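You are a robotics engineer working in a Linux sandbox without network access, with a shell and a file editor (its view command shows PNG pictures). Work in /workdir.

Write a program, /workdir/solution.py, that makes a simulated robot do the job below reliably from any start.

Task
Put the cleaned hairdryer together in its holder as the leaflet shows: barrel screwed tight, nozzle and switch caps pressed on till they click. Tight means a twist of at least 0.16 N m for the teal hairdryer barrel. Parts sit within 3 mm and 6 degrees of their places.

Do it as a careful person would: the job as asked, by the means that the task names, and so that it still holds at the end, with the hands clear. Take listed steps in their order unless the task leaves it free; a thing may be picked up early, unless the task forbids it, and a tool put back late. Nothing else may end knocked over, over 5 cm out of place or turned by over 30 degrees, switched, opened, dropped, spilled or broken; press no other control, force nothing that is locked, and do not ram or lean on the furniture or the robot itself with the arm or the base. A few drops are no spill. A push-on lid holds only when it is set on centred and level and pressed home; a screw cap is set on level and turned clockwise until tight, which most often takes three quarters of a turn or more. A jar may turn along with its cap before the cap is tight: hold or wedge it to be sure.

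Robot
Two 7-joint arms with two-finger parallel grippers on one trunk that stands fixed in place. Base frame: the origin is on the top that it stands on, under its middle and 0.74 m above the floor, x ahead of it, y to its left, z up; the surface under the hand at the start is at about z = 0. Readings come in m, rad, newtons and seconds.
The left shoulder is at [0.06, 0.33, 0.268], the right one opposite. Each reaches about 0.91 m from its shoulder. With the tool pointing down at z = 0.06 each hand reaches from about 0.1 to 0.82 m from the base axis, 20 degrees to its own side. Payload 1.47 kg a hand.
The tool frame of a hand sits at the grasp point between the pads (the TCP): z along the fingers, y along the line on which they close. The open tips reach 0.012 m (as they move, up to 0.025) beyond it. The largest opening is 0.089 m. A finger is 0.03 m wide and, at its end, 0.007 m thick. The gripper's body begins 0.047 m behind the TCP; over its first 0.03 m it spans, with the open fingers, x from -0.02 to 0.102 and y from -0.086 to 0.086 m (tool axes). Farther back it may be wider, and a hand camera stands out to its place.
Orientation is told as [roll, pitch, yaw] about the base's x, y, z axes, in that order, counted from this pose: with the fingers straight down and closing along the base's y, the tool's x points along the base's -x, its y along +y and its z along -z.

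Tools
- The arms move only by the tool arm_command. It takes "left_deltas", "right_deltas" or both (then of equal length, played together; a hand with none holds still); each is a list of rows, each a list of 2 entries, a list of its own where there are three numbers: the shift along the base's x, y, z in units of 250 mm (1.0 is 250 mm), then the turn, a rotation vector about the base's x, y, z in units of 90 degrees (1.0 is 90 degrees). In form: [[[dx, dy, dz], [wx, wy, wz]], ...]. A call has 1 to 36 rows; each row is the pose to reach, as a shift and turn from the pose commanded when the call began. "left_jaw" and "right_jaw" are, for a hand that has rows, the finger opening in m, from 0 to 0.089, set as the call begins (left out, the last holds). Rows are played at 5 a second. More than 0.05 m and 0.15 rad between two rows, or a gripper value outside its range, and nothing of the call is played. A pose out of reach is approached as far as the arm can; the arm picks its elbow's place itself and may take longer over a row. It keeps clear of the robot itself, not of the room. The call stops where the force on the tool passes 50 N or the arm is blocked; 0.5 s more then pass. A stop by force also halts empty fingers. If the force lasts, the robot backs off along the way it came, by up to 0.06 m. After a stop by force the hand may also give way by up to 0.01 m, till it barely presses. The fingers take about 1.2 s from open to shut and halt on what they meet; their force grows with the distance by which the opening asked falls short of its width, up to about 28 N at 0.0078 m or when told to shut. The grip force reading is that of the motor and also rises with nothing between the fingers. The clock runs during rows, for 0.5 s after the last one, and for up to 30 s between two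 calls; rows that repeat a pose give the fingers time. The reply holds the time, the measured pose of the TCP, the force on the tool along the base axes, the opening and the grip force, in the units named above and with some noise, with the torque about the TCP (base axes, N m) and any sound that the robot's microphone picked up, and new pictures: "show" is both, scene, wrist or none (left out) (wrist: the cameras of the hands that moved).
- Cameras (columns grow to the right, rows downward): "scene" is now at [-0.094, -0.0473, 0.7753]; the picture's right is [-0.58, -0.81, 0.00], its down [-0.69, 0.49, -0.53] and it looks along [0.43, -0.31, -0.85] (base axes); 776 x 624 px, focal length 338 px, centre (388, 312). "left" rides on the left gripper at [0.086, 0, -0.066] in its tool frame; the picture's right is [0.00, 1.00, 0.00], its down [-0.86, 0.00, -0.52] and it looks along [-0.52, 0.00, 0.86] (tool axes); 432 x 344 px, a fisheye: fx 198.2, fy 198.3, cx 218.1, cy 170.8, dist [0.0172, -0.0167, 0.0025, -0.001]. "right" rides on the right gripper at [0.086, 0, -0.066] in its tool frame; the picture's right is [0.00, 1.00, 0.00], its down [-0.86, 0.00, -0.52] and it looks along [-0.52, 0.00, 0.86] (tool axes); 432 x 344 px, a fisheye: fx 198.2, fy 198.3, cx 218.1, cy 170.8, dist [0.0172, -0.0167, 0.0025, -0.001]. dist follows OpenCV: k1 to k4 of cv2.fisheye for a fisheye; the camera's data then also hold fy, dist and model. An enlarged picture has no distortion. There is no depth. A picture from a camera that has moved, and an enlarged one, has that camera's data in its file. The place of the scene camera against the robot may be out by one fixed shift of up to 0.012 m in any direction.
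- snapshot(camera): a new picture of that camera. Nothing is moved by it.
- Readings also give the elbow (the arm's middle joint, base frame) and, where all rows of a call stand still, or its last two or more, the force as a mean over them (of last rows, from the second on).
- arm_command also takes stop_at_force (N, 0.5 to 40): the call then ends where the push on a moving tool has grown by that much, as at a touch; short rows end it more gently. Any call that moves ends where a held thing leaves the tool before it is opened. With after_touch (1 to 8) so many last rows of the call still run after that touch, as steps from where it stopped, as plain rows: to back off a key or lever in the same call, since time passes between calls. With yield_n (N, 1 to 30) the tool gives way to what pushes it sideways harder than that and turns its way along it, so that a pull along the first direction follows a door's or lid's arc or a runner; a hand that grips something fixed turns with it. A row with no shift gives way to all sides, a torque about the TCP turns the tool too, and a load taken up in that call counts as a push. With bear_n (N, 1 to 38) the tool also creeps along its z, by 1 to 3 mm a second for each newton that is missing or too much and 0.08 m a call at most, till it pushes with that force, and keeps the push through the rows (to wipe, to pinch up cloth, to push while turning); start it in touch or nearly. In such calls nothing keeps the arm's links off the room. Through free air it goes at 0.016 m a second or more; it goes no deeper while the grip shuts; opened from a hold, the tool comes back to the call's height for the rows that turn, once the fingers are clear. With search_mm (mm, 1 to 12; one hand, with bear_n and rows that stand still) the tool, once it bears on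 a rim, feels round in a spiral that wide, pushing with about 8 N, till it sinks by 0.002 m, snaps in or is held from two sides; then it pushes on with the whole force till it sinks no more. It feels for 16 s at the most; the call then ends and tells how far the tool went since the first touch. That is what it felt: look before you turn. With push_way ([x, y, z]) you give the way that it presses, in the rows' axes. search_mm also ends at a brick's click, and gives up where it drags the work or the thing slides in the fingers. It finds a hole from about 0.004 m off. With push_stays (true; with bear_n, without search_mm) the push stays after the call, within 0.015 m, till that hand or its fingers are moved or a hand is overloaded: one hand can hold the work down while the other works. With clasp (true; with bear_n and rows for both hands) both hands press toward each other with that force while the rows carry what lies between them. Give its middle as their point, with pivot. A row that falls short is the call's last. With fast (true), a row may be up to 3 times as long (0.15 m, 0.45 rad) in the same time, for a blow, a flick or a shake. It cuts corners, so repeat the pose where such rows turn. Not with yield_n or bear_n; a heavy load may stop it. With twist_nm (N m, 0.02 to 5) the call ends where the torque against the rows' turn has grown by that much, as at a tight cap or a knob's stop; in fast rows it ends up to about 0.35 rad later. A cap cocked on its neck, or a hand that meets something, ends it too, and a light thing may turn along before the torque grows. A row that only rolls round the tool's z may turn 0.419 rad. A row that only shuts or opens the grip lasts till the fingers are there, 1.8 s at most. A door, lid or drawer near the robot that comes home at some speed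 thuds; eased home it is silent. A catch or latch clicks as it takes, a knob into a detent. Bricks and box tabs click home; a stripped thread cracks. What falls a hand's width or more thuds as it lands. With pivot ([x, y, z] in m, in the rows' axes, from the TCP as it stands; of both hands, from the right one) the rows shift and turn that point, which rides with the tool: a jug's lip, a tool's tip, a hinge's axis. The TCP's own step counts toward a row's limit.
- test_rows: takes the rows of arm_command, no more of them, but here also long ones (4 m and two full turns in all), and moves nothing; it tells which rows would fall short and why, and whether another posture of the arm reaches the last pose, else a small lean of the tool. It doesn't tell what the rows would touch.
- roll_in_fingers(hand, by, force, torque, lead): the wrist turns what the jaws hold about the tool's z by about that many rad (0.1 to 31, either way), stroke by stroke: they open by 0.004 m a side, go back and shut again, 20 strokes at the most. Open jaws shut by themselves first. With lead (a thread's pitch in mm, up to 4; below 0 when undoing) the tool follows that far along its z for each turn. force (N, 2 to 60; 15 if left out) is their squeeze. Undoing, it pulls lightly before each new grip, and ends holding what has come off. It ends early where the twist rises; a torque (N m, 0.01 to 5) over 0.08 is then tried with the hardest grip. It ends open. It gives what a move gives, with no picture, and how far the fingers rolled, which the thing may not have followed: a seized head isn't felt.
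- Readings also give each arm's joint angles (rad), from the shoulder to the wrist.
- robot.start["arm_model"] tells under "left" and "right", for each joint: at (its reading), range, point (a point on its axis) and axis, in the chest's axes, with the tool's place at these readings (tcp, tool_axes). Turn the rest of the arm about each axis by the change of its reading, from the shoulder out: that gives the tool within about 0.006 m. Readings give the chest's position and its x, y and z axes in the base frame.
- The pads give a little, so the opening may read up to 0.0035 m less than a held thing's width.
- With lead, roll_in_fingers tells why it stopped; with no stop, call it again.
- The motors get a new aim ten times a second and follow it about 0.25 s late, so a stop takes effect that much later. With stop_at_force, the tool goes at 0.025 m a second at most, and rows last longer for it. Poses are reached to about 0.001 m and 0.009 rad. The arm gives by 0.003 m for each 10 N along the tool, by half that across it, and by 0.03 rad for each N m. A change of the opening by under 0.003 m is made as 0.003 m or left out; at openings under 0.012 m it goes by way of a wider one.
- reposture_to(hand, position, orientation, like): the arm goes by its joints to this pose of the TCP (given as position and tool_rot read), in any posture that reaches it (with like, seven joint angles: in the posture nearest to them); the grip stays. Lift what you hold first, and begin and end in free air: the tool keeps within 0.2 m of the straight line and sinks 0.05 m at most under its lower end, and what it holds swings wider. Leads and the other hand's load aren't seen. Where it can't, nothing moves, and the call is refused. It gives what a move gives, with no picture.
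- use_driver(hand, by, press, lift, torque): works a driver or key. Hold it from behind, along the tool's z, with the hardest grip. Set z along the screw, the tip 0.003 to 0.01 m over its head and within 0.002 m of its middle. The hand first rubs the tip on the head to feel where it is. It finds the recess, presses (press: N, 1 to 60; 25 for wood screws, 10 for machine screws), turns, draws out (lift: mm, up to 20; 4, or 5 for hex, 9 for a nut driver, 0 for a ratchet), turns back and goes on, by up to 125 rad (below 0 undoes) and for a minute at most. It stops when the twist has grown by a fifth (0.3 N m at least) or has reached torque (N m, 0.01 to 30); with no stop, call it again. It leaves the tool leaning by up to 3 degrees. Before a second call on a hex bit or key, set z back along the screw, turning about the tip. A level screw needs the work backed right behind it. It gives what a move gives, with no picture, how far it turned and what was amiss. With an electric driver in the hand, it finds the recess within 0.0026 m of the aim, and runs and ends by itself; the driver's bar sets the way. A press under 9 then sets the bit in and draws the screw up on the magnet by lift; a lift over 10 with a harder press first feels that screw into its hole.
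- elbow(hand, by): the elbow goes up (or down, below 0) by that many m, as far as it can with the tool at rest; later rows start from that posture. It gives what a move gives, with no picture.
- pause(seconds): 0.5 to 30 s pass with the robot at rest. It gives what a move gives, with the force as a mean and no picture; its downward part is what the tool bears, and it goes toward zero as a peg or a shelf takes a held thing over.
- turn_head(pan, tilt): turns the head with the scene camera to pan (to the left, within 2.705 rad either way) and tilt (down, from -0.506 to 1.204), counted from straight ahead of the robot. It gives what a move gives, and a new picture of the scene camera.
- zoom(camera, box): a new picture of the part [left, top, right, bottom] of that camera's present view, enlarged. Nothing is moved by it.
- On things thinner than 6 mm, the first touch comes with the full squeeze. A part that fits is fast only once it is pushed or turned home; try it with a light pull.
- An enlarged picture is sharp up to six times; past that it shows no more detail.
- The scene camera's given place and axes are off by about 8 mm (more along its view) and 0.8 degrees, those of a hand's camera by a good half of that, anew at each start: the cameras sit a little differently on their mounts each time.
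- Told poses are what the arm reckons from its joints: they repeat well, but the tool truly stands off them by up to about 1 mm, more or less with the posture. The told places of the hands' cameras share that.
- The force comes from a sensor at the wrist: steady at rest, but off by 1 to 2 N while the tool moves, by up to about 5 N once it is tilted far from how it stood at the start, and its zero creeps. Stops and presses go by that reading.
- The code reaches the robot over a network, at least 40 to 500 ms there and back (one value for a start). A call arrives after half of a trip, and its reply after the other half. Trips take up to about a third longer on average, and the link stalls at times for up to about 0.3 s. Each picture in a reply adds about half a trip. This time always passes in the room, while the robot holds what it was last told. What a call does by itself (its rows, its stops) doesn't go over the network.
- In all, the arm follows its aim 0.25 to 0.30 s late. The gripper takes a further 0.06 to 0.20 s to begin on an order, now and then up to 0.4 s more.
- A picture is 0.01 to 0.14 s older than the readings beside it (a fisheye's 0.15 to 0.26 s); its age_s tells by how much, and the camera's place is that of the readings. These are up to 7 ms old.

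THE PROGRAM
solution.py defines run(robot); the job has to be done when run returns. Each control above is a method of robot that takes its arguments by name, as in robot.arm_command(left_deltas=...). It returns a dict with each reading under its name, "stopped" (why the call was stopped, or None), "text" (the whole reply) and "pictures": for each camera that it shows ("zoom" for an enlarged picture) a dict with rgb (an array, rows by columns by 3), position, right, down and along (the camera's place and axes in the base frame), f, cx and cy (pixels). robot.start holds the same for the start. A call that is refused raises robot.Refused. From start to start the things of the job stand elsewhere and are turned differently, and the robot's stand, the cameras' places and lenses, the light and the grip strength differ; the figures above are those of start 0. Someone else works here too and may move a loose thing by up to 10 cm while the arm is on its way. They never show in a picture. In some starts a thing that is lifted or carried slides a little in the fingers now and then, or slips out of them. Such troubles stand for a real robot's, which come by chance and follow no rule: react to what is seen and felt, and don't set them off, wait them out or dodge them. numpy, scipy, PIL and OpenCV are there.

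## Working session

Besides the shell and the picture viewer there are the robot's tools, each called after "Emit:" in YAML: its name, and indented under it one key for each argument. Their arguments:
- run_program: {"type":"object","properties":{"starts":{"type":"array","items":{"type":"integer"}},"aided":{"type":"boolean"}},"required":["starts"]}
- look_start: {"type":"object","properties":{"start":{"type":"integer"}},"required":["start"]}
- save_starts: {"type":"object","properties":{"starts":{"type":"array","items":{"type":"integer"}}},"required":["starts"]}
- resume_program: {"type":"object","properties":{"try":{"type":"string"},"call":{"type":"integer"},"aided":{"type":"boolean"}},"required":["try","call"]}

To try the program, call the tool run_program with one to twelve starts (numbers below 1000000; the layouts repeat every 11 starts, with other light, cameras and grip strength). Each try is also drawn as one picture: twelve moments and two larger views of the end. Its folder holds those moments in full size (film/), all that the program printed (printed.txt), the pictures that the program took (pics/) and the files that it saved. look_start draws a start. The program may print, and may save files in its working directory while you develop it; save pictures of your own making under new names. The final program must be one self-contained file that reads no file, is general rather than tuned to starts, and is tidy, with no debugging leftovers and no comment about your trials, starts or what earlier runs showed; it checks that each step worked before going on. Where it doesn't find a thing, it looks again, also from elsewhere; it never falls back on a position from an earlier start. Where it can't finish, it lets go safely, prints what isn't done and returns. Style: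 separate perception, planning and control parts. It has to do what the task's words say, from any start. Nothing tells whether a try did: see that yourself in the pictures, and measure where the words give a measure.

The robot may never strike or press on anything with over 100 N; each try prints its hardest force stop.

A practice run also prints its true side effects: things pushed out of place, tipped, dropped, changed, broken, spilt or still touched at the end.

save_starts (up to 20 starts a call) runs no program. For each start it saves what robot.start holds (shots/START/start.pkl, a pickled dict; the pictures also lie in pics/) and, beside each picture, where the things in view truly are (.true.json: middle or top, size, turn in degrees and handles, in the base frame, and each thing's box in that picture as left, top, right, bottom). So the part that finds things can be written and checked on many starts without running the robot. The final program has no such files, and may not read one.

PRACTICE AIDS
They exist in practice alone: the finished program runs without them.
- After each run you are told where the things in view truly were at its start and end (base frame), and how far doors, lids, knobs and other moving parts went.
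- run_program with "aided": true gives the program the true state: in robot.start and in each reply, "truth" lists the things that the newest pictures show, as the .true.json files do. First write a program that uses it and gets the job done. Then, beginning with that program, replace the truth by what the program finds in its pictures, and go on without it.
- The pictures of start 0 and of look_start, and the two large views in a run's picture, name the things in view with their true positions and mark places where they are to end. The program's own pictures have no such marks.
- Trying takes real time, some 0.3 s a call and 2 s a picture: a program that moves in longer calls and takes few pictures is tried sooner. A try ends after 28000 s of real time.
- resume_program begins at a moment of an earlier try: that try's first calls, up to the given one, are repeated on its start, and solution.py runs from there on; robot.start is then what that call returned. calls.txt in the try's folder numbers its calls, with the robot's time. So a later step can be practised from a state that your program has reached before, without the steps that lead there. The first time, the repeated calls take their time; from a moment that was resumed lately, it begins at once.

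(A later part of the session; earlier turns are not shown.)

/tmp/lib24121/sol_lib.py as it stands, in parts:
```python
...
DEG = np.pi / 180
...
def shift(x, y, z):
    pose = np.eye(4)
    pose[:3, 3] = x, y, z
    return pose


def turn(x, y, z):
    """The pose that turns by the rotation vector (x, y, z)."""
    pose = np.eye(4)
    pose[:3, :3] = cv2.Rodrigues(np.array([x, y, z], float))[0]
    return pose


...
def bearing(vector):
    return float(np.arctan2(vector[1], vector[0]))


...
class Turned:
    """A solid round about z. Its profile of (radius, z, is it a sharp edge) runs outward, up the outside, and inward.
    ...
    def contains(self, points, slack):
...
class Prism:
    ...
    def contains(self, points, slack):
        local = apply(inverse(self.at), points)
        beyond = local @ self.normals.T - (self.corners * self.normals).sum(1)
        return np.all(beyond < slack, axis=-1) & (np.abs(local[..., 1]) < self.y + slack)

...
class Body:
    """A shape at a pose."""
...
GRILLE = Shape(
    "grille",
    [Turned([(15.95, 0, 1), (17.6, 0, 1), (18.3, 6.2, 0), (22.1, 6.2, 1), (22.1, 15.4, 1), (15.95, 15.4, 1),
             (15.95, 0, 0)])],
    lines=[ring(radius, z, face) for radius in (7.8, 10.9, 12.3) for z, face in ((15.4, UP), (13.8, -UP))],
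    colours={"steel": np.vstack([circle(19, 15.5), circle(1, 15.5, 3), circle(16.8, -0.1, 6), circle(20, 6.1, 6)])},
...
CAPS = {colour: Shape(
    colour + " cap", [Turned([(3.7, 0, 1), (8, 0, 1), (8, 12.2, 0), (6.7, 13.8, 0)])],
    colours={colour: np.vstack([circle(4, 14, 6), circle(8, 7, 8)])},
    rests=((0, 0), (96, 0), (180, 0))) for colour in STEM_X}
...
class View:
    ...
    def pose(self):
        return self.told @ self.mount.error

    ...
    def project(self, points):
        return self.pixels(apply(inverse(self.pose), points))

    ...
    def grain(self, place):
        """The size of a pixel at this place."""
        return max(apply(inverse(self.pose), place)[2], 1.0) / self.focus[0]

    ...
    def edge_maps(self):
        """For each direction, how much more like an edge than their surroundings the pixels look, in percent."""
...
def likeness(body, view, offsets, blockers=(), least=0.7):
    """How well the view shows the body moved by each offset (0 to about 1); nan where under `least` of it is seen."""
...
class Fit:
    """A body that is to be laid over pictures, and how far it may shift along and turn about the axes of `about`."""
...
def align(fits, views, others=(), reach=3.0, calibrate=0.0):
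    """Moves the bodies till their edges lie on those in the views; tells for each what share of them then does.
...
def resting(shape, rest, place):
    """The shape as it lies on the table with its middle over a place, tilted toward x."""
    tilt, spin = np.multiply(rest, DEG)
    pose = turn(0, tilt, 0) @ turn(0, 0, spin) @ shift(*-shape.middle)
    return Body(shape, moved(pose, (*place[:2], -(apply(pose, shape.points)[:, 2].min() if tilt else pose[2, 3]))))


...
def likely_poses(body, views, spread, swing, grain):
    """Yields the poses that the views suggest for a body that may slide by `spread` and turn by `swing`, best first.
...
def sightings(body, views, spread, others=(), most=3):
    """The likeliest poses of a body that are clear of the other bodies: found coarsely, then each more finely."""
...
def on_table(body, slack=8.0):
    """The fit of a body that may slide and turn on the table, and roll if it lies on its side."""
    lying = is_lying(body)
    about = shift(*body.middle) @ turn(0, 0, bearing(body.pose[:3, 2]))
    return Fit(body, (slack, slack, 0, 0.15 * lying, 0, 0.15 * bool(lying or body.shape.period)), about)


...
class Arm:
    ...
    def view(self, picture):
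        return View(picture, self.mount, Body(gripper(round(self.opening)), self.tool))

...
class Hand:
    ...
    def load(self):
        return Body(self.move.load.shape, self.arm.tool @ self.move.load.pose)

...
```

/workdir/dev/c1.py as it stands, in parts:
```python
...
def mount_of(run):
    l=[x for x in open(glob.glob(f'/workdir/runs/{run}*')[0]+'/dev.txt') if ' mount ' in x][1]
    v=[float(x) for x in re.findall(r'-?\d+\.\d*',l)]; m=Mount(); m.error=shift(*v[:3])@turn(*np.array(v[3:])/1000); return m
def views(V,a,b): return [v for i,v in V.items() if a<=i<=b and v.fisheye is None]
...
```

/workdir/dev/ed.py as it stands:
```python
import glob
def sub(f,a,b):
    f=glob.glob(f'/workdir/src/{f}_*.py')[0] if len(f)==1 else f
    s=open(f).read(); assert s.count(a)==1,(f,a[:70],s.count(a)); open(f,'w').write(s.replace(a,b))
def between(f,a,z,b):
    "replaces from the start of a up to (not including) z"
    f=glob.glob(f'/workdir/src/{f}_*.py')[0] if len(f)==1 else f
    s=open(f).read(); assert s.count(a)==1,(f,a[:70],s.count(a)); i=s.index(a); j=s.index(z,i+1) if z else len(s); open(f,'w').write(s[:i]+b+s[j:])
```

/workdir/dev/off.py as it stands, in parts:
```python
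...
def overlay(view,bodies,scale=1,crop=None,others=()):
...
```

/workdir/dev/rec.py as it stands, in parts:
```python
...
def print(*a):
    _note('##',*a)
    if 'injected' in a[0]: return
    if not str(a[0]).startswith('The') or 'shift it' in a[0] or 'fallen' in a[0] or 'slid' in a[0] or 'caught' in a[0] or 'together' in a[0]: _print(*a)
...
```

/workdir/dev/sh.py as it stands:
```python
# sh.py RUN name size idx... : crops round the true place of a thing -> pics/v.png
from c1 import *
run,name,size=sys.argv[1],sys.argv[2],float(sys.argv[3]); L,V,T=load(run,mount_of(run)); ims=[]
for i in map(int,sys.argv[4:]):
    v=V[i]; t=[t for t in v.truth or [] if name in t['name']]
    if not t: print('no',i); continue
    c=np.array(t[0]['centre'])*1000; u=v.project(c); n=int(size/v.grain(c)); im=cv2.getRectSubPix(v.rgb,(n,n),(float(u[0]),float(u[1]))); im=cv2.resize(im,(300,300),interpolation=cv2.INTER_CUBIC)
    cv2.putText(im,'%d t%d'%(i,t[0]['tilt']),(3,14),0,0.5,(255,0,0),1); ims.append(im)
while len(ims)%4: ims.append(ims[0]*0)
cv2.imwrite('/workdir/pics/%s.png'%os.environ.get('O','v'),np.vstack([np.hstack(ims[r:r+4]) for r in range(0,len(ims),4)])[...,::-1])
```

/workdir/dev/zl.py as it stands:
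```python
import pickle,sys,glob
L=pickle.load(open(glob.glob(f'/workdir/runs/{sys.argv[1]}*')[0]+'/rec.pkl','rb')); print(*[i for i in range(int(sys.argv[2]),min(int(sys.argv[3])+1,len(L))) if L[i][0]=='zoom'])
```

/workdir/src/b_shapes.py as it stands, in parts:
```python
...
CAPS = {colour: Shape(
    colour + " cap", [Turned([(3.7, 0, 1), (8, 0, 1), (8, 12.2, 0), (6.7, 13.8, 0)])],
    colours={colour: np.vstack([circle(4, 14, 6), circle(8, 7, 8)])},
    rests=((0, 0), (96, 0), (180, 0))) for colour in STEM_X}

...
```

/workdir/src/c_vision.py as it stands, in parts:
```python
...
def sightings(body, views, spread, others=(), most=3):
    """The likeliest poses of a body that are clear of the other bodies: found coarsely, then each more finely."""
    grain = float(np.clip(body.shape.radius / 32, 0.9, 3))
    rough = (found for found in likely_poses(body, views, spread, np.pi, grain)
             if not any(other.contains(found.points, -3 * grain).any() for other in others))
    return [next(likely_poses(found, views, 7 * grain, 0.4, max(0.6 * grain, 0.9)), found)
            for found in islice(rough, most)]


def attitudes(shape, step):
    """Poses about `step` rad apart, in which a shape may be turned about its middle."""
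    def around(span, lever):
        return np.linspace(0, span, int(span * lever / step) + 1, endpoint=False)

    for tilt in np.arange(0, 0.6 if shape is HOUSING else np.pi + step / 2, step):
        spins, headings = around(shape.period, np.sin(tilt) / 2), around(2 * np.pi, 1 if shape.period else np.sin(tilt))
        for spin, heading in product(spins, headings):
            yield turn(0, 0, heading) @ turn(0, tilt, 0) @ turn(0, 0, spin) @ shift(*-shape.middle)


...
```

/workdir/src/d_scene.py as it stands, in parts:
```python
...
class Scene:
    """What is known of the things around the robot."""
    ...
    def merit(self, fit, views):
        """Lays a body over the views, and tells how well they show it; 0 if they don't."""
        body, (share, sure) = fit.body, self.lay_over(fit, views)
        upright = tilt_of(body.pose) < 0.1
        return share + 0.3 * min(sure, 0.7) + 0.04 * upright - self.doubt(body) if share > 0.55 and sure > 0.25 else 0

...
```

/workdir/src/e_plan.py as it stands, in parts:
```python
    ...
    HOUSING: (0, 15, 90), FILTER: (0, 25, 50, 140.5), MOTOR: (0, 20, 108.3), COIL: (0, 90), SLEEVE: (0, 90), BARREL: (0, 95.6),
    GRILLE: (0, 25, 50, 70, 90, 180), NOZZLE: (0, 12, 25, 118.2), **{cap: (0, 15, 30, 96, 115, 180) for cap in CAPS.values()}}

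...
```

Emit:
run_program:
  starts: [58,59,60,61,62,63]
  aided: true

```text
start 58: the program ran to its end; ended at 1779 s after 856 calls; force stops 0; side effects: none; picture: runs/031_start58/film.png
truly, at the start (base frame, m): teal hairdryer housing middle [0.217, -0.373, 0.027], turned -88.0 degrees; white lint filter middle [0.252, -0.11, 0.011], turned -8.0 degrees; hairdryer fan motor middle [0.42, -0.255, 0.033], turned 130.0 degrees; copper heater coil middle [0.331, -0.216, 0.034], turned 13.0 degrees; beige mica sleeve middle [0.39, -0.631, 0.046], turned -179.0 degrees; steel front grille middle [0.429, -0.338, 0.008], turned -158.0 degrees; teal hairdryer barrel middle [0.246, -0.638, 0.028], turned -145.0 degrees; black hairdryer nozzle middle [0.079, -0.449, 0.031], turned -129.0 degrees; red switch cap middle [0.157, -0.224, 0.007], turned -13.0 degrees; blue switch cap middle [0.271, -0.2, 0.007], turned 26.0 degrees; pink gift box left lid wing middle [0.421, 0.071, 0.002], turned to 0.0 degrees (shut 90.0, open 0.0); pink gift box lid flap middle [0.315, -0.027, 0.002], turned to 0.0 degrees (shut 90.0, open 0.0); pink gift box lid middle [0.315, 0.074, 0.002], turned to 0.0 degrees (shut 90.0, open 0.0); pink gift box left back ear middle [0.431, 0.181, 0.002], turned to 0.0 degrees (shut 90.0, open 0.0); leaflet middle [0.584, -0.311, 0.133], turned -91.0 degrees; pink gift box back wall middle [0.315, 0.18, 0.002], turned to -0.0 degrees (shut 90.0, open 0.0)
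truly, at the end (base frame, m): teal hairdryer housing middle [0.336, -0.402, 0.039], turned -90.0 degrees; white lint filter middle [0.335, -0.34, 0.026], turned -53.0 degrees; hairdryer fan motor middle [0.335, -0.341, 0.053], turned 131.0 degrees; copper heater coil middle [0.335, -0.341, 0.106], turned -29.0 degrees; beige mica sleeve middle [0.335, -0.34, 0.095], turned 61.0 degrees; steel front grille middle [0.336, -0.341, 0.162], turned 46.0 degrees; teal hairdryer barrel middle [0.336, -0.341, 0.109], turned 32.0 degrees; black hairdryer nozzle middle [0.336, -0.341, 0.177], turned -89.0 degrees; red switch cap middle [0.336, -0.403, 0.05], turned -88.0 degrees; blue switch cap middle [0.336, -0.439, 0.05], turned 164.0 degrees; pink gift box right front ear middle [0.199, 0.404, 0.002], turned to -0.0 degrees (shut 90.0, open 0.0); pink gift box inner wall middle [0.315, 0.458, 0.002], turned to -0.0 degrees (shut 90.0, open 0.0); pink gift box wall top middle [0.315, 0.431, 0.002], turned to -0.0 degrees (shut 90.0, open 0.0); pink gift box front wall middle [0.315, 0.403, 0.002], turned to -0.0 degrees (shut 90.0, open 0.0); pink gift box right side middle [0.199, 0.292, 0.002], turned to 0.0 degrees (shut 90.0, open 0.0)
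truly, parts that move: pink gift box left lid wing turns from 90 (shut) to 0 (open) degrees: 0 at the start, 0 to 0 on the way, 0 at the end; pink gift box lid flap turns from 90 (shut) to 0 (open) degrees: 0 at the start, 0 to 0 on the way, 0 at the end; pink gift box lid turns from 90 (shut) to 0 (open) degrees: 0 at the start, 0 to 0 on the way, 0 at the end; pink gift box left back ear turns from 90 (shut) to 0 (open) degrees: 0 at the start, 0 to 0 on the way, 0 at the end; pink gift box back wall turns from 90 (shut) to 0 (open) degrees: -0 at the start, -0 to -0 on the way, -0 at the end; pink gift box right front ear turns from 90 (shut) to 0 (open) degrees: -0 at the start, -0 to -0 on the way, -0 at the end; pink gift box inner wall turns from 90 (shut) to 0 (open) degrees: -0 at the start, -0 to -0 on the way, -0 at the end; pink gift box wall top turns from 90 (shut) to 0 (open) degrees: -0 at the start, -0 to -0 on the way, -0 at the end
105 housing drop 333,-403,73 > 335,-402,39,0
The housing has fallen into its place.
212 coil drop 334,-342,134 > 335,-341,106,0
The coil has fallen into its place.
353 sleeve drop 325,-488,107 > 560,-742,21,90
476 barrel drop 378,-441,162 > 427,-413,29,96
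618 grille drop 429,-338,121 > 452,-292,8,0
776 blue cap drop 314,-237,177 > 454,-269,9,96
822 blue cap  > 358,-167,7,0
The hairdryer is put together.
cpu 583 s, calls 856

start 59: the program ran to its end; ended at 3165 s after 1849 calls; force stops 0; side effects: none; picture: runs/031_start59/film.png
truly, at the start (base frame, m): teal hairdryer housing middle [0.143, -0.129, 0.027], turned 65.0 degrees; white lint filter middle [0.207, -0.344, 0.011], turned 46.0 degrees; hairdryer fan motor middle [0.301, -0.159, 0.033], turned -18.0 degrees; copper heater coil middle [0.414, -0.052, 0.034], turned -32.0 degrees; beige mica sleeve middle [0.436, -0.597, 0.046], turned 105.0 degrees; steel front grille middle [0.204, -0.427, 0.008], turned -172.0 degrees; teal hairdryer barrel middle [0.445, -0.214, 0.029], turned 78.0 degrees; black hairdryer nozzle middle [0.346, -0.535, 0.031], turned -60.0 degrees; red switch cap middle [0.356, -0.038, 0.007], turned -63.0 degrees; blue switch cap middle [0.405, -0.155, 0.007], turned 178.0 degrees; pink gift box left lid wing middle [0.421, 0.121, 0.002], turned to 0.0 degrees (shut 90.0, open 0.0); pink gift box lid flap middle [0.315, 0.023, 0.002], turned to 0.0 degrees (shut 90.0, open 0.0); pink gift box lid middle [0.315, 0.124, 0.002], turned to 0.0 degrees (shut 90.0, open 0.0); empty tissue box middle [0.71, -0.3, 0.441], turned 94.0 degrees; leaflet middle [0.592, -0.32, 0.133], turned -90.0 degrees; pink gift box left back ear middle [0.431, 0.231, 0.002], turned to 0.0 degrees (shut 90.0, open 0.0)
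truly, at the end (base frame, m): teal hairdryer housing middle [0.336, -0.351, 0.039], turned -90.0 degrees; white lint filter middle [0.335, -0.29, 0.026], turned 95.0 degrees; hairdryer fan motor middle [0.336, -0.289, 0.053], turned -134.0 degrees; copper heater coil middle [0.335, -0.289, 0.106], turned -29.0 degrees; beige mica sleeve middle [0.336, -0.29, 0.095], turned 152.0 degrees; steel front grille middle [0.337, -0.29, 0.162], turned 1.0 degrees; teal hairdryer barrel middle [0.336, -0.29, 0.109], turned -147.0 degrees; black hairdryer nozzle middle [0.336, -0.29, 0.177], turned -89.0 degrees; red switch cap middle [0.336, -0.352, 0.05], turned -95.0 degrees; blue switch cap middle [0.375, -0.185, 0.008], turned -139.0 degrees; pink gift box right front ear middle [0.199, 0.454, 0.002], turned to -0.0 degrees (shut 90.0, open 0.0); pink gift box inner wall middle [0.315, 0.508, 0.002], turned to -0.0 degrees (shut 90.0, open 0.0); pink gift box wall top middle [0.315, 0.481, 0.002], turned to -0.0 degrees (shut 90.0, open 0.0); pink gift box front wall middle [0.315, 0.453, 0.002], turned to -0.0 degrees (shut 90.0, open 0.0); pink gift box right side middle [0.199, 0.342, 0.002], turned to 0.0 degrees (shut 90.0, open 0.0); pink gift box middle [0.315, 0.342, 0.002], turned -180.0 degrees
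truly, parts that move: pink gift box left lid wing turns from 90 (shut) to 0 (open) degrees: 0 at the start, 0 to 0 on the way, 0 at the end; pink gift box lid flap turns from 90 (shut) to 0 (open) degrees: 0 at the start, 0 to 0 on the way, 0 at the end; pink gift box lid turns from 90 (shut) to 0 (open) degrees: 0 at the start, 0 to 0 on the way, 0 at the end; pink gift box left back ear turns from 90 (shut) to 0 (open) degrees: 0 at the start, 0 to 0 on the way, 0 at the end; pink gift box right front ear turns from 90 (shut) to 0 (open) degrees: -0 at the start, -0 to -0 on the way, -0 at the end; pink gift box inner wall turns from 90 (shut) to 0 (open) degrees: -0 at the start, -0 to -0 on the way, -0 at the end; pink gift box wall top turns from 90 (shut) to 0 (open) degrees: -0 at the start, -0 to -0 on the way, -0 at the end; pink gift box front wall turns from 90 (shut) to 0 (open) degrees: -0 at the start, -0 to -0 on the way, -0 at the end
Setback: the housing is not where it was.
117 housing  > 73,-140,27,0
187 housing drop 331,-371,91 > 337,-367,49,53
The fingers can't get round the housing, so they shift it first.
223 housing  > 342,-405,48,43
The fingers can't get round the housing, so they shift it first.
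258 housing  > 340,-381,49,39
The housing has caught 15.2 mm too high.
334 filter drop 266,-518,44 > 259,-532,10,0
412 motor drop 329,-244,120 > 373,-143,23,110
The fingers can't get round the motor, so they shift it first.
Setback: moved from its place: barrel.
The fingers can't get round the motor, so they shift it first.
478 motor  > 358,-126,23,110
The motor has slid by 1.6 mm and 3 degrees in the fingers.
549 motor  > 321,-124,32,0
Setback: moved from its place: blue cap.
653 coil drop 324,-147,56 > 333,-183,34,0
786 sleeve drop 346,-460,120 > 401,-822,21,90
The sleeve has slid by 5.9 mm and 1 degrees in the fingers.
899 barrel drop 330,-151,124 > 301,-92,29,96
Setback: the part has slipped out of the fingers.
944 barrel  > 257,-70,29,96
The barrel has caught 2.9 mm too high.
1069 grille drop 331,-388,162 > 439,-397,8,180 TRUTH 332,-388,162,25
Setback: the part has slipped out of the fingers.
1124 grille  > -39,-592,8,180
Setback: the part has slipped out of the fingers.
1208 grille  > 258,-576,8,0
1341 nozzle drop 349,-343,222 > 429,-568,20,118
The nozzle has slid by 0.2 mm and 4 degrees in the fingers.
1409 nozzle  > 275,-637,31,0
1487 red cap drop 361,-321,239 > 464,-415,8,98
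1553 red cap  > 217,-590,7,0
The red cap has slid by 2.0 mm and 0 degrees in the fingers.
1629 blue cap drop 308,-108,58 > 374,-185,7,0 TRUTH 375,-185,8,99
Setback: the fingers closed to 19 mm, not on the blue cap.
1847 blue cap  > None TRUTH 375,-185,8,99
Stopped: the blue cap is nowhere to be seen.
Not done: blue cap.
cpu 1116 s, calls 1849

start 60: the program ran to its end; ended at 1303 s after 701 calls; force stops 0; side effects: none; picture: runs/031_start60/film.png
truly, at the start (base frame, m): teal hairdryer housing middle [0.193, -0.263, 0.027], turned 87.0 degrees; white lint filter middle [0.489, -0.045, 0.011], turned -92.0 degrees; hairdryer fan motor middle [0.296, -0.153, 0.033], turned 97.0 degrees; copper heater coil middle [0.232, -0.091, 0.034], turned -90.0 degrees; beige mica sleeve middle [0.429, -0.39, 0.046], turned -73.0 degrees; steel front grille middle [0.433, -0.315, 0.008], turned -33.0 degrees; teal hairdryer barrel middle [0.344, -0.574, 0.028], turned -179.0 degrees; black hairdryer nozzle middle [0.537, -0.601, 0.031], turned -36.0 degrees; red switch cap middle [0.367, -0.138, 0.007], turned 13.0 degrees; blue switch cap middle [0.189, -0.434, 0.007], turned 91.0 degrees; pink gift box left lid wing middle [0.421, 0.121, 0.002], turned to 0.0 degrees (shut 90.0, open 0.0); pink gift box lid flap middle [0.315, 0.023, 0.002], turned to 0.0 degrees (shut 90.0, open 0.0); pink gift box lid middle [0.315, 0.124, 0.002], turned to 0.0 degrees (shut 90.0, open 0.0); pink gift box left back ear middle [0.431, 0.231, 0.002], turned to 0.0 degrees (shut 90.0, open 0.0); leaflet middle [0.592, -0.32, 0.133], turned -90.0 degrees; empty tissue box middle [0.71, -0.3, 0.441], turned 94.0 degrees
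truly, at the end (base frame, m): teal hairdryer housing middle [0.335, -0.352, 0.039], turned -90.0 degrees; white lint filter middle [0.336, -0.29, 0.026], turned -169.0 degrees; hairdryer fan motor middle [0.336, -0.29, 0.053], turned 67.0 degrees; copper heater coil middle [0.336, -0.29, 0.106], turned 31.0 degrees; beige mica sleeve middle [0.336, -0.291, 0.095], turned -76.0 degrees; steel front grille middle [0.336, -0.29, 0.162], turned -33.0 degrees; teal hairdryer barrel middle [0.336, -0.291, 0.109], turned -81.0 degrees; black hairdryer nozzle middle [0.336, -0.291, 0.177], turned 91.0 degrees; red switch cap middle [0.335, -0.353, 0.05], turned -122.0 degrees; blue switch cap middle [0.335, -0.389, 0.05], turned 122.0 degrees; pink gift box right front ear middle [0.199, 0.454, 0.002], turned to -0.0 degrees (shut 90.0, open 0.0); pink gift box inner wall middle [0.315, 0.508, 0.002], turned to -0.0 degrees (shut 90.0, open 0.0); pink gift box wall top middle [0.315, 0.481, 0.002], turned to -0.0 degrees (shut 90.0, open 0.0); pink gift box front wall middle [0.315, 0.453, 0.002], turned to -0.0 degrees (shut 90.0, open 0.0); pink gift box right side middle [0.199, 0.342, 0.002], turned to 0.0 degrees (shut 90.0, open 0.0); pink gift box middle [0.315, 0.342, 0.002], turned -180.0 degrees
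truly, parts that move: pink gift box left lid wing turns from 90 (shut) to 0 (open) degrees: 0 at the start, 0 to 0 on the way, 0 at the end; pink gift box lid flap turns from 90 (shut) to 0 (open) degrees: 0 at the start, 0 to 0 on the way, 0 at the end; pink gift box lid turns from 90 (shut) to 0 (open) degrees: 0 at the start, 0 to 0 on the way, 0 at the end; pink gift box left back ear turns from 90 (shut) to 0 (open) degrees: 0 at the start, 0 to 0 on the way, 0 at the end; pink gift box right front ear turns from 90 (shut) to 0 (open) degrees: -0 at the start, -0 to -0 on the way, -0 at the end; pink gift box inner wall turns from 90 (shut) to 0 (open) degrees: -0 at the start, -0 to -0 on the way, -0 at the end; pink gift box wall top turns from 90 (shut) to 0 (open) degrees: -0 at the start, -0 to -0 on the way, -0 at the end; pink gift box front wall turns from 90 (shut) to 0 (open) degrees: -0 at the start, -0 to -0 on the way, -0 at the end
The housing has slid by 3.2 mm and 3 degrees in the fingers.
166 filter drop 355,-134,124 > 401,-147,12,140
The filter has slid by 1.9 mm and 1 degrees in the fingers.
234 filter  > 139,-689,10,0
335 coil drop 283,-149,55 > 328,-173,18,90
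432 sleeve drop 334,-290,200 > 334,-290,95,0
The sleeve has fallen into its place.
469 barrel drop 231,-582,76 > 141,-532,30,96
The fingers can't get round the nozzle, so they shift it first.
598 nozzle  > 518,-636,31,0
The red cap has slid by 1.3 mm and 5 degrees in the fingers.
The hairdryer is put together.
cpu 283 s, calls 701

start 61: the program ran to its end; ended at 1472 s after 801 calls; force stops 0; side effects: none; picture: runs/031_start61/film.png
truly, at the start (base frame, m): teal hairdryer housing middle [0.183, -0.494, 0.027], turned -121.0 degrees; white lint filter middle [0.424, -0.205, 0.011], turned 93.0 degrees; hairdryer fan motor middle [0.364, -0.277, 0.033], turned 99.0 degrees; copper heater coil middle [0.132, -0.175, 0.034], turned 47.0 degrees; beige mica sleeve middle [0.438, -0.705, 0.046], turned -28.0 degrees; steel front grille middle [0.447, -0.382, 0.008], turned 92.0 degrees; teal hairdryer barrel middle [0.417, -0.581, 0.028], turned 96.0 degrees; black hairdryer nozzle middle [0.36, -0.7, 0.031], turned -179.0 degrees; red switch cap middle [0.436, -0.105, 0.007], turned 135.0 degrees; blue switch cap middle [0.513, -0.169, 0.007], turned -166.0 degrees; pink gift box left lid wing middle [0.421, 0.021, 0.002], turned to 0.0 degrees (shut 90.0, open 0.0); desk bell middle [0.7, -0.05, 0.428], turned 90.0 degrees; pink gift box lid middle [0.315, 0.024, 0.002], turned to 0.0 degrees (shut 90.0, open 0.0); desk bell button middle [0.7, -0.05, 0.463], slid to -0.0 (shut 0.0, open 0.006); pink gift box left back ear middle [0.431, 0.131, 0.002], turned to 0.0 degrees (shut 90.0, open 0.0); pink gift box lid flap middle [0.315, -0.077, 0.002], turned to 0.0 degrees (shut 90.0, open 0.0)
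truly, at the end (base frame, m): teal hairdryer housing middle [0.336, -0.451, 0.039], turned -90.0 degrees; white lint filter middle [0.335, -0.39, 0.026], turned 60.0 degrees; hairdryer fan motor middle [0.335, -0.39, 0.053], turned 85.0 degrees; copper heater coil middle [0.334, -0.39, 0.106], turned 41.0 degrees; beige mica sleeve middle [0.335, -0.39, 0.095], turned 180.0 degrees; steel front grille middle [0.447, -0.382, 0.008], turned 92.0 degrees; teal hairdryer barrel middle [0.309, -0.576, 0.047], turned 148.0 degrees; black hairdryer nozzle middle [0.365, -0.755, 0.031], turned 176.0 degrees; red switch cap middle [0.436, -0.105, 0.007], turned 135.0 degrees; blue switch cap middle [0.513, -0.169, 0.007], turned -166.0 degrees; pink gift box right front ear middle [0.199, 0.354, 0.002], turned to -0.0 degrees (shut 90.0, open 0.0); pink gift box inner wall middle [0.315, 0.408, 0.002], turned to -0.0 degrees (shut 90.0, open 0.0); pink gift box wall top middle [0.315, 0.381, 0.002], turned to -0.0 degrees (shut 90.0, open 0.0); pink gift box front wall middle [0.315, 0.353, 0.002], turned to -0.0 degrees (shut 90.0, open 0.0)
truly, parts that move: pink gift box left lid wing turns from 90 (shut) to 0 (open) degrees: 0 at the start, 0 to 0 on the way, 0 at the end; pink gift box lid turns from 90 (shut) to 0 (open) degrees: 0 at the start, 0 to 0 on the way, 0 at the end; desk bell button slides from 0 (shut) to 6 (open) mm: -0 at the start, -0 to -0 on the way, -0 at the end; pink gift box left back ear turns from 90 (shut) to 0 (open) degrees: 0 at the start, 0 to 0 on the way, 0 at the end; pink gift box lid flap turns from 90 (shut) to 0 (open) degrees: 0 at the start, 0 to 0 on the way, 0 at the end; pink gift box right front ear turns from 90 (shut) to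 0 (open) degrees: -0 at the start, -0 to -0 on the way, -0 at the end; pink gift box inner wall turns from 90 (shut) to 0 (open) degrees: -0 at the start, -0 to -0 on the way, -0 at the end; pink gift box wall top turns from 90 (shut) to 0 (open) degrees: -0 at the start, -0 to -0 on the way, -0 at the end
89 housing drop 293,-521,105 > 251,-505,26,90
Setback: the housing has shifted.
Setback: moved from its place: housing.
166 housing  > 197,-629,26,90
Setback: the part has slipped out of the fingers.
236 housing  > 59,-652,27,0
335 filter drop 336,-391,98 > 335,-392,26,0
The filter has fallen into its place.
414 coil drop 337,-289,78 > 382,-274,18,90
559 sleeve drop 373,-642,126 > -8,-788,21,90
Setback: moved from its place: nozzle.
The sleeve has caught 6.0 mm too high.
The sleeve has slid by 5.9 mm and 0 degrees in the fingers.
The sleeve has caught 38.4 mm too high.
799 barrel drop 294,-563,92 > None TRUTH 309,-576,47,72
Stopped: the barrel is nowhere to be seen.
Not done: barrel, grille, nozzle, red cap, blue cap.
cpu 463 s, calls 801

start 62: the program ran to its end; ended at 2011 s after 808 calls; force stops 0; side effects: none; picture: runs/031_start62/film.png
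truly, at the start (base frame, m): teal hairdryer housing middle [0.173, -0.171, 0.027], turned -169.0 degrees; white lint filter middle [0.409, -0.142, 0.011], turned -59.0 degrees; hairdryer fan motor middle [0.207, -0.28, 0.033], turned 138.0 degrees; copper heater coil middle [0.319, -0.176, 0.034], turned -39.0 degrees; beige mica sleeve middle [0.336, -0.554, 0.046], turned 162.0 degrees; steel front grille middle [0.433, -0.306, 0.008], turned -29.0 degrees; teal hairdryer barrel middle [0.203, -0.567, 0.028], turned 91.0 degrees; black hairdryer nozzle middle [0.242, -0.477, 0.031], turned 95.0 degrees; red switch cap middle [0.424, -0.217, 0.007], turned 106.0 degrees; blue switch cap middle [0.403, -0.037, 0.007], turned -102.0 degrees; pink gift box lid flap middle [0.315, 0.023, 0.002], turned to 0.0 degrees (shut 90.0, open 0.0); pink gift box left lid wing middle [0.421, 0.121, 0.002], turned to 0.0 degrees (shut 90.0, open 0.0); pink gift box lid middle [0.315, 0.124, 0.002], turned to 0.0 degrees (shut 90.0, open 0.0); pink gift box right lid wing middle [0.209, 0.121, 0.002], turned to 0.0 degrees (shut 90.0, open 0.0); leaflet middle [0.587, -0.29, 0.133], turned -91.0 degrees; pink gift box left back ear middle [0.431, 0.231, 0.002], turned to 0.0 degrees (shut 90.0, open 0.0)
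truly, at the end (base frame, m): teal hairdryer housing middle [0.35, -0.275, 0.035], turned -90.0 degrees; white lint filter middle [0.409, -0.142, 0.011], turned -59.0 degrees; hairdryer fan motor middle [0.207, -0.28, 0.033], turned 138.0 degrees; copper heater coil middle [0.313, -0.169, 0.034], turned -36.0 degrees; beige mica sleeve middle [0.336, -0.554, 0.046], turned 162.0 degrees; steel front grille middle [0.433, -0.306, 0.008], turned -29.0 degrees; teal hairdryer barrel middle [0.203, -0.567, 0.028], turned 91.0 degrees; black hairdryer nozzle middle [0.242, -0.477, 0.031], turned 95.0 degrees; red switch cap middle [0.424, -0.217, 0.007], turned 106.0 degrees; blue switch cap middle [0.403, -0.037, 0.007], turned -102.0 degrees; pink gift box right front ear middle [0.199, 0.454, 0.002], turned to -0.0 degrees (shut 90.0, open 0.0); pink gift box inner wall middle [0.315, 0.508, 0.002], turned to -0.0 degrees (shut 90.0, open 0.0); pink gift box wall top middle [0.315, 0.481, 0.002], turned to -0.0 degrees (shut 90.0, open 0.0); pink gift box front wall middle [0.315, 0.453, 0.002], turned to -0.0 degrees (shut 90.0, open 0.0); pink gift box right side middle [0.199, 0.342, 0.002], turned to 0.0 degrees (shut 90.0, open 0.0); pink gift box middle [0.315, 0.342, 0.002], turned -180.0 degrees
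truly, parts that move: pink gift box lid flap turns from 90 (shut) to 0 (open) degrees: 0 at the start, 0 to 0 on the way, 0 at the end; pink gift box left lid wing turns from 90 (shut) to 0 (open) degrees: 0 at the start, 0 to 0 on the way, 0 at the end; pink gift box lid turns from 90 (shut) to 0 (open) degrees: 0 at the start, 0 to 0 on the way, 0 at the end; pink gift box right lid wing turns from 90 (shut) to 0 (open) degrees: 0 at the start, 0 to 0 on the way, 0 at the end; pink gift box left back ear turns from 90 (shut) to 0 (open) degrees: 0 at the start, 0 to 0 on the way, 0 at the end; pink gift box right front ear turns from 90 (shut) to 0 (open) degrees: -0 at the start, -0 to -0 on the way, -0 at the end; pink gift box inner wall turns from 90 (shut) to 0 (open) degrees: -0 at the start, -0 to -0 on the way, -0 at the end; pink gift box wall top turns from 90 (shut) to 0 (open) degrees: -0 at the start, -0 to -0 on the way, -0 at the end
94 housing drop 325,-311,94 > 351,-278,34,90
Setback: the housing can't be got at where it is.
170 housing  > 351,-277,34,90
Setback: the housing can't be got at where it is.
196 housing  > 350,-277,34,90
Setback: the housing can't be got at where it is.
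272 housing  > 351,-278,34,90
Setback: the housing can't be got at where it is.
298 housing  > 350,-278,34,90
Setback: the housing can't be got at where it is.
374 housing  > 351,-278,34,90
Setback: the housing can't be got at where it is.
400 housing  > 350,-278,34,90
Setback: the housing can't be got at where it is.
476 housing  > 350,-277,34,90
Setback: the housing can't be got at where it is.
552 housing  > 351,-277,34,90
Setback: the housing can't be got at where it is.
628 housing  > 350,-278,34,90
Setback: the housing can't be got at where it is.
704 housing  > 351,-278,34,90
Setback: the housing can't be got at where it is.
730 housing  > 351,-277,34,90
Setback: the housing can't be got at where it is.
806 housing  > 351,-277,34,90
Setback: the housing can't be got at where it is.
Stopped: the housing did not get into its place in 14 moves.
Not done: housing, filter, motor, coil, sleeve, barrel, grille, nozzle, red cap, blue cap.
cpu 1877 s, calls 808

start 63: the program ran to its end; ended at 665 s after 291 calls; force stops 0; side effects: none; picture: runs/031_start63/film.png
truly, at the start (base frame, m): teal hairdryer housing middle [0.365, -0.074, 0.027], turned 169.0 degrees; white lint filter middle [0.432, -0.288, 0.011], turned -9.0 degrees; hairdryer fan motor middle [0.219, -0.043, 0.033], turned -88.0 degrees; copper heater coil middle [0.45, 0.046, 0.034], turned -176.0 degrees; beige mica sleeve middle [0.326, -0.46, 0.046], turned -130.0 degrees; steel front grille middle [0.43, -0.188, 0.008], turned -10.0 degrees; teal hairdryer barrel middle [0.35, -0.546, 0.028], turned 82.0 degrees; black hairdryer nozzle middle [0.175, -0.523, 0.031], turned 136.0 degrees; red switch cap middle [0.198, -0.201, 0.007], turned -117.0 degrees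; blue switch cap middle [0.138, -0.243, 0.007], turned 86.0 degrees; desk bell middle [0.7, 0.1, 0.428], turned 90.0 degrees; empty tissue box middle [0.71, -0.25, 0.441], turned 94.0 degrees; pink gift box lid flap middle [0.315, 0.073, 0.002], turned to 0.0 degrees (shut 90.0, open 0.0); leaflet middle [0.591, -0.274, 0.133], turned -91.0 degrees; pink gift box left lid wing middle [0.421, 0.171, 0.002], turned to 0.0 degrees (shut 90.0, open 0.0); pink gift box lid middle [0.315, 0.174, 0.002], turned to 0.0 degrees (shut 90.0, open 0.0)
truly, at the end (base frame, m): teal hairdryer housing middle [0.336, -0.301, 0.039], turned -90.0 degrees; white lint filter middle [0.337, -0.237, 0.027], turned 129.0 degrees; hairdryer fan motor middle [0.219, -0.043, 0.033], turned -88.0 degrees; copper heater coil middle [0.45, 0.046, 0.034], turned -176.0 degrees; beige mica sleeve middle [0.326, -0.46, 0.046], turned -130.0 degrees; steel front grille middle [0.43, -0.188, 0.008], turned -10.0 degrees; teal hairdryer barrel middle [0.35, -0.546, 0.028], turned 82.0 degrees; black hairdryer nozzle middle [0.175, -0.523, 0.031], turned 136.0 degrees; red switch cap middle [0.198, -0.201, 0.007], turned -117.0 degrees; blue switch cap middle [0.138, -0.243, 0.007], turned 86.0 degrees; pink gift box right front ear middle [0.199, 0.504, 0.002], turned to -0.0 degrees (shut 90.0, open 0.0); pink gift box inner wall middle [0.315, 0.558, 0.002], turned to -0.0 degrees (shut 90.0, open 0.0); pink gift box wall top middle [0.315, 0.531, 0.002], turned to -0.0 degrees (shut 90.0, open 0.0); pink gift box front wall middle [0.315, 0.503, 0.002], turned to -0.0 degrees (shut 90.0, open 0.0); pink gift box right side middle [0.199, 0.392, 0.002], turned to 0.0 degrees (shut 90.0, open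 0.0); pink gift box middle [0.315, 0.392, 0.002], turned -180.0 degrees
truly, parts that move: pink gift box lid flap turns from 90 (shut) to 0 (open) degrees: 0 at the start, 0 to 0 on the way, 0 at the end; pink gift box left lid wing turns from 90 (shut) to 0 (open) degrees: 0 at the start, 0 to 0 on the way, 0 at the end; pink gift box lid turns from 90 (shut) to 0 (open) degrees: 0 at the start, 0 to 0 on the way, 0 at the end; pink gift box right front ear turns from 90 (shut) to 0 (open) degrees: -0 at the start, -0 to -0 on the way, -0 at the end; pink gift box inner wall turns from 90 (shut) to 0 (open) degrees: -0 at the start, -0 to -0 on the way, -0 at the end; pink gift box wall top turns from 90 (shut) to 0 (open) degrees: -0 at the start, -0 to -0 on the way, -0 at the end; pink gift box front wall turns from 90 (shut) to 0 (open) degrees: -0 at the start, -0 to -0 on the way, -0 at the end; pink gift box right side turns from 90 (shut) to 0 (open) degrees: 0 at the start, 0 to 0 on the way, 0 at the end
94 housing drop 316,-145,76 > 317,-136,27,0
289 filter drop 349,-254,98 > None TRUTH 337,-237,27,165
Stopped: the filter is nowhere to be seen.
Not done: filter, motor, coil, sleeve, barrel, grille, nozzle, red cap, blue cap.
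cpu 455 s, calls 291
```

```bash
cd /workdir; cd dev; python3 sm.py 031_start59 1600 1720 | head -20; python3 zl.py 031_start59 1603 1645; python3 zl.py 031_start59 1460 1490;  python3 zl.py 031_start58 750 778
```

```text
1603 INJECT blue cap 8 39 [ 308. -108. 58.] 
1603 ## Setback: injected. 
1616 laid blue cap 6 [375 -185 9] tilt 96 share 0.94 c 0.62 F+
1629 laid blue cap 6 [374 -185 7] tilt 0 share 0.55 c 0.71 F+
1629 laid blue cap 6 [375 -186 5] tilt 88 share 0.55 c 0.64 P+
1629 seated blue cap False [ 38.7 202.0 -43. ] tilt 0.0 
1629 LOCATED 1629 blue cap drop 308,-108,58 > 374,-185,7,0 TRUTH 375,-185,8,99 
1632 PLAN blue cap ('[ 376. -180. 31.] h75 l25 tw39', '->', '[ 341. -388. 74.] h-15 l25 tw-2', True) [-0.6 -0.6 0.6 2.3 0.3 1.3 -0.3] 
1637 laid blue cap 1 [375 -187 7] tilt 0 share 0.47 c 0.68 
1641 laid blue cap 1 [373 -191 7] tilt 0 share 0.58 c 0.47 
1644 ## Setback: the fingers closed to 19 mm, not on the blue cap. 
1657 laid blue cap 6 [374 -184 7] tilt 0 share 0.85 c 0.69 F+
1709 laid blue cap 15 [375 -184 9] tilt 96 share 0.94 c 0.55 F+
1606 1608 1610 1612 1614 1616 1619 1621 1623 1625 1627 1629 1635 1637 1641
1464 1466 1468 1470 1472 1474 1477 1479 1481 1483 1485 1487
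753 755 757 759 761 763 766 768 770 772 774 776
```

```bash
cd /workdir/dev; python3 sh.py 031_start59 'blue switch' 40 1619 1621 1623 1625 1627 1629 1637 1641; O=w python3 sh.py 031_start59 'red switch' 40 1477 1481 1483 1487; python3 -c "
import cv2,numpy as np
cv2.imwrite('/workdir/pics/v.png',np.vstack([cv2.imread('/workdir/pics/v.png'),cv2.imread('/workdir/pics/w.png')]))"
```

```text
(no output)
```

View /workdir/pics/v.png

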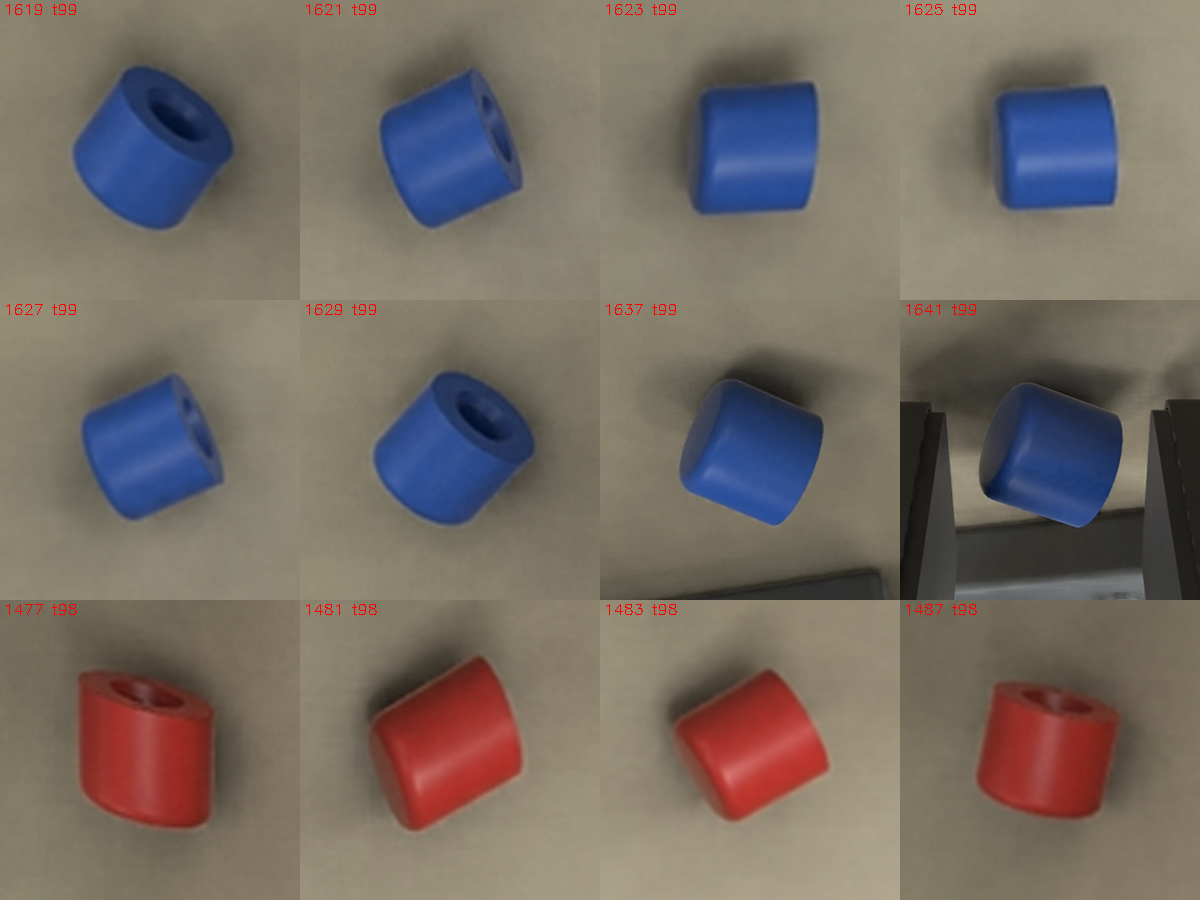

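```bash
cd /workdir/dev; cat > t15.py <<'E'
from c1 import *
run='031_start59'; m=mount_of(run); L,V,T=load(run,m); vs=views(V,1619,1629); S=CAPS['blue']; sc=Scene()
print([round(v.grain(v.ground),2) for v in vs])
for h in range(0,360,45):
    b=resting(S,(98,0),(0,0)); b.pose=shift(375,-185,0)@turn(0,0,h*DEG)@b.pose
    s=[align([on_table(b)],vs,reach=4)[0] for _ in range(2)]; out=[]
    for v in vs:
        c=Body(S,b.pose); sv=align([Fit(c,(1,1,1,0,0,0))],[v],reach=2)[0]; out.append('%.2f(%.1f)'%(sv,np.linalg.norm(c.middle-b.middle)))
    print(h,'->%.0f'%(bearing(b.pose[:3,2])/DEG),np.round(s,2),' '.join(out))
for r in ((0,0),(180,0)):
    b=resting(S,r,(375,-185)); s=align([on_table(b)],vs,reach=4)[0]; print(r,round(s,2),[round(align([Fit(Body(S,b.pose),(1,1,1,0,0,0))],[v],reach=2)[0],2) for v in vs])
E
python3 t15.py 2>&1 | tail -12 | cut -c1-200 | sed 's/np.float64//g'
```

```text
[(0.36), (0.32), (0.36), (0.36), (0.32), (0.36)]
0 ->5 [0.34 0.32] 0.40(0.1) 0.24(0.1) 0.35(0.3) 0.40(0.4) 0.33(0.3) 0.48(0.5)
45 ->45 [0.48 0.48] 0.32(0.6) 0.61(0.3) 0.57(0.6) 0.66(0.5) 0.75(0.1) 0.33(0.6)
90 ->88 [0.38 0.38] 0.44(0.2) 0.41(0.2) 0.39(0.1) 0.47(0.7) 0.35(0.1) 0.46(0.2)
135 ->139 [0.8  0.79] 0.80(0.1) 0.88(0.1) 0.91(0.3) 0.91(0.3) 0.87(0.2) 0.83(0.2)
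180 ->165 [0.42 0.42] 0.39(0.2) 0.49(0.1) 0.40(0.2) 0.46(0.4) 0.49(0.4) 0.39(0.2)
225 ->-130 [0.53 0.51] 0.67(0.2) 0.53(0.4) 0.45(0.2) 0.45(0.1) 0.52(0.2) 0.66(0.3)
270 ->-91 [0.41 0.4 ] 0.35(0.4) 0.36(0.3) 0.47(0.3) 0.42(0.2) 0.40(0.1) 0.35(0.4)
315 ->-41 [0.49 0.49] 0.42(0.2) 0.49(0.3) 0.51(0.1) 0.51(0.3) 0.63(0.5) 0.43(0.2)
(0, 0) 0.55 [(0.52), (0.63), (0.5), (0.68), (0.69), (0.6)]
(180, 0) 0.36 [(0.4), (0.49), (0.37), (0.44), (0.46), (0.31)]
```

```bash
cd /workdir/dev; python3 - <<'E'
from ed import *
between('c',"    grain = float(np.clip(body.shape.radius / 32, 0.9, 3))","def attitudes",'''    finest = float(np.clip(min(view.grain(view.ground) for view in views), 0.4, 0.9))
    grain = float(np.clip(body.shape.radius / 32, finest, 3))
    rough = (found for found in likely_poses(body, views, spread, np.pi, grain)
             if not any(other.contains(found.points, -3 * grain).any() for other in others))
    return [next(likely_poses(found, views, 7 * grain, 0.4, max(0.6 * grain, finest)), found)
            for found in islice(rough, most)]


''')
sub('b',"Turned([(3.7, 0, 1), (8, 0, 1)","Turned([(4.1, 0, 1), (8, 0, 1)")
sub('b',"rests=((0, 0), (96, 0), (180, 0))","rests=((0, 0), (97, 0), (180, 0))")
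sub('e',"(0, 15, 30, 96, 115, 180)","(0, 15, 30, 97, 115, 180)")
E
cat > t16.py <<'E'
from c1 import *
for run,S,a,b,c in (('031_start59',CAPS['blue'],1619,1629,(375,-185)),('031_start59',CAPS['red'],1477,1487,(464,-415)),('031_start58',CAPS['blue'],766,776,(454,-269)),('031_start58',CAPS['blue'],811,822,(358,-167)),('031_start59',GRILLE,1058,1069,(439,-397)),('031_start59',GRILLE,1197,1208,(258,-576))):
    if run!=globals().get('cur'): cur=run; m=mount_of(run); L,V,T=load(run,m)
    vs=views(V,a,b); sc=Scene(); t=time.time(); out=[]
    for rest in S.rests:
        out.append(max((round(sc.merit(on_table(x),vs),2),round(bearing(x.pose[:3,2])/DEG)) for x in sightings(resting(S,rest,c),vs,15)))
    print(S.name,len(vs),out,'%.0fs'%(time.time()-t),'overview grain',round(min(v.grain(v.ground) for v in views(V,1,42)),2))
E
python3 t16.py 2>&1 | tail -12 | cut -c1-200 | sed 's/np.float64//g'
```

```text
blue cap 6 [(0, 0), (0, 45), (0, 0)] 2s overview grain 1.01
red cap 6 [((0.81), 0), ((1.04), 129), (0, 0)] 2s overview grain 1.01
blue cap 6 [((0.87), 0), ((1.02), 119), (0, 0)] 1s overview grain 0.98
blue cap 6 [((1.16), 0), (0, 33), (0, 0)] 1s overview grain 0.98
grille 6 [((0.78), 0), (0, 70), ((0.96), 0)] 3s overview grain 1.01
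grille 6 [((1.1), 0), (0, 57), (0, 0)] 3s overview grain 1.01
```

```bash
cd /workdir/dev; cat > t15.py <<'E'
from c1 import *
run='031_start59'; m=mount_of(run); L,V,T=load(run,m); vs=views(V,1619,1629); S=CAPS['blue']; sc=Scene()
for h in (45,139,225,315):
    b=resting(S,(97,0),(0,0)); b.pose=shift(375,-185,0)@turn(0,0,h*DEG)@b.pose
    s=align([on_table(b)],vs,reach=4)[0]
    print(h,round(s,2),b.middle,[round(likeness(b,v,np.zeros((1,3)),[b])[0],2) for v in vs])
for g in (0.4,):
  for b in islice(likely_poses(resting(S,(97,0),(375,-185)),vs,15,np.pi,g),3): print(b.middle,bearing(b.pose[:3,2])/DEG)
b=resting(S,(97,0),(0,0)); b.pose=shift(375,-185,0)@turn(0,0,139*DEG)@b.pose; align([on_table(b)],vs,reach=4)
cv2.imwrite('/workdir/pics/v.png',np.hstack([cv2.resize(np.hstack([overlay(v,[b],2,crop=200),cv2.cvtColor(cv2.resize(cv2.getRectSubPix(np.clip(v.edge_maps.max(0).astype(int)*2,0,255).astype(np.uint8),(100,100),tuple(map(float,v.project(b.middle)))),(200,200)),cv2.COLOR_GRAY2RGB)]),(500,250)) for v in vs[:3]])[...,::-1])
E
python3 t15.py 2>&1 | tail -12 | cut -c1-200 | sed 's/np.float..//g'
```

```text
45 0.42 [ 374.82 -185.31    8.59] [(0.49), (0.64), (0.72), (0.69), (0.67), (0.56)]
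139 0.87 [ 374.92 -185.11    8.59] [(0.61), (0.68), (0.52), (0.47), (0.66), (0.6)]
225 0.47 [ 375.13 -185.08    8.59] [(0.75), (0.57), (0.48), (0.44), (0.52), (0.7)]
315 0.48 [ 374.84 -184.96    8.59] [(0.66), (0.55), (0.36), (0.37), (0.59), (0.56)]
[ 374.4  -185.6     8.59] 43.78378378378378
[ 374.4  -184.4     8.59] -131.35135135135133
```

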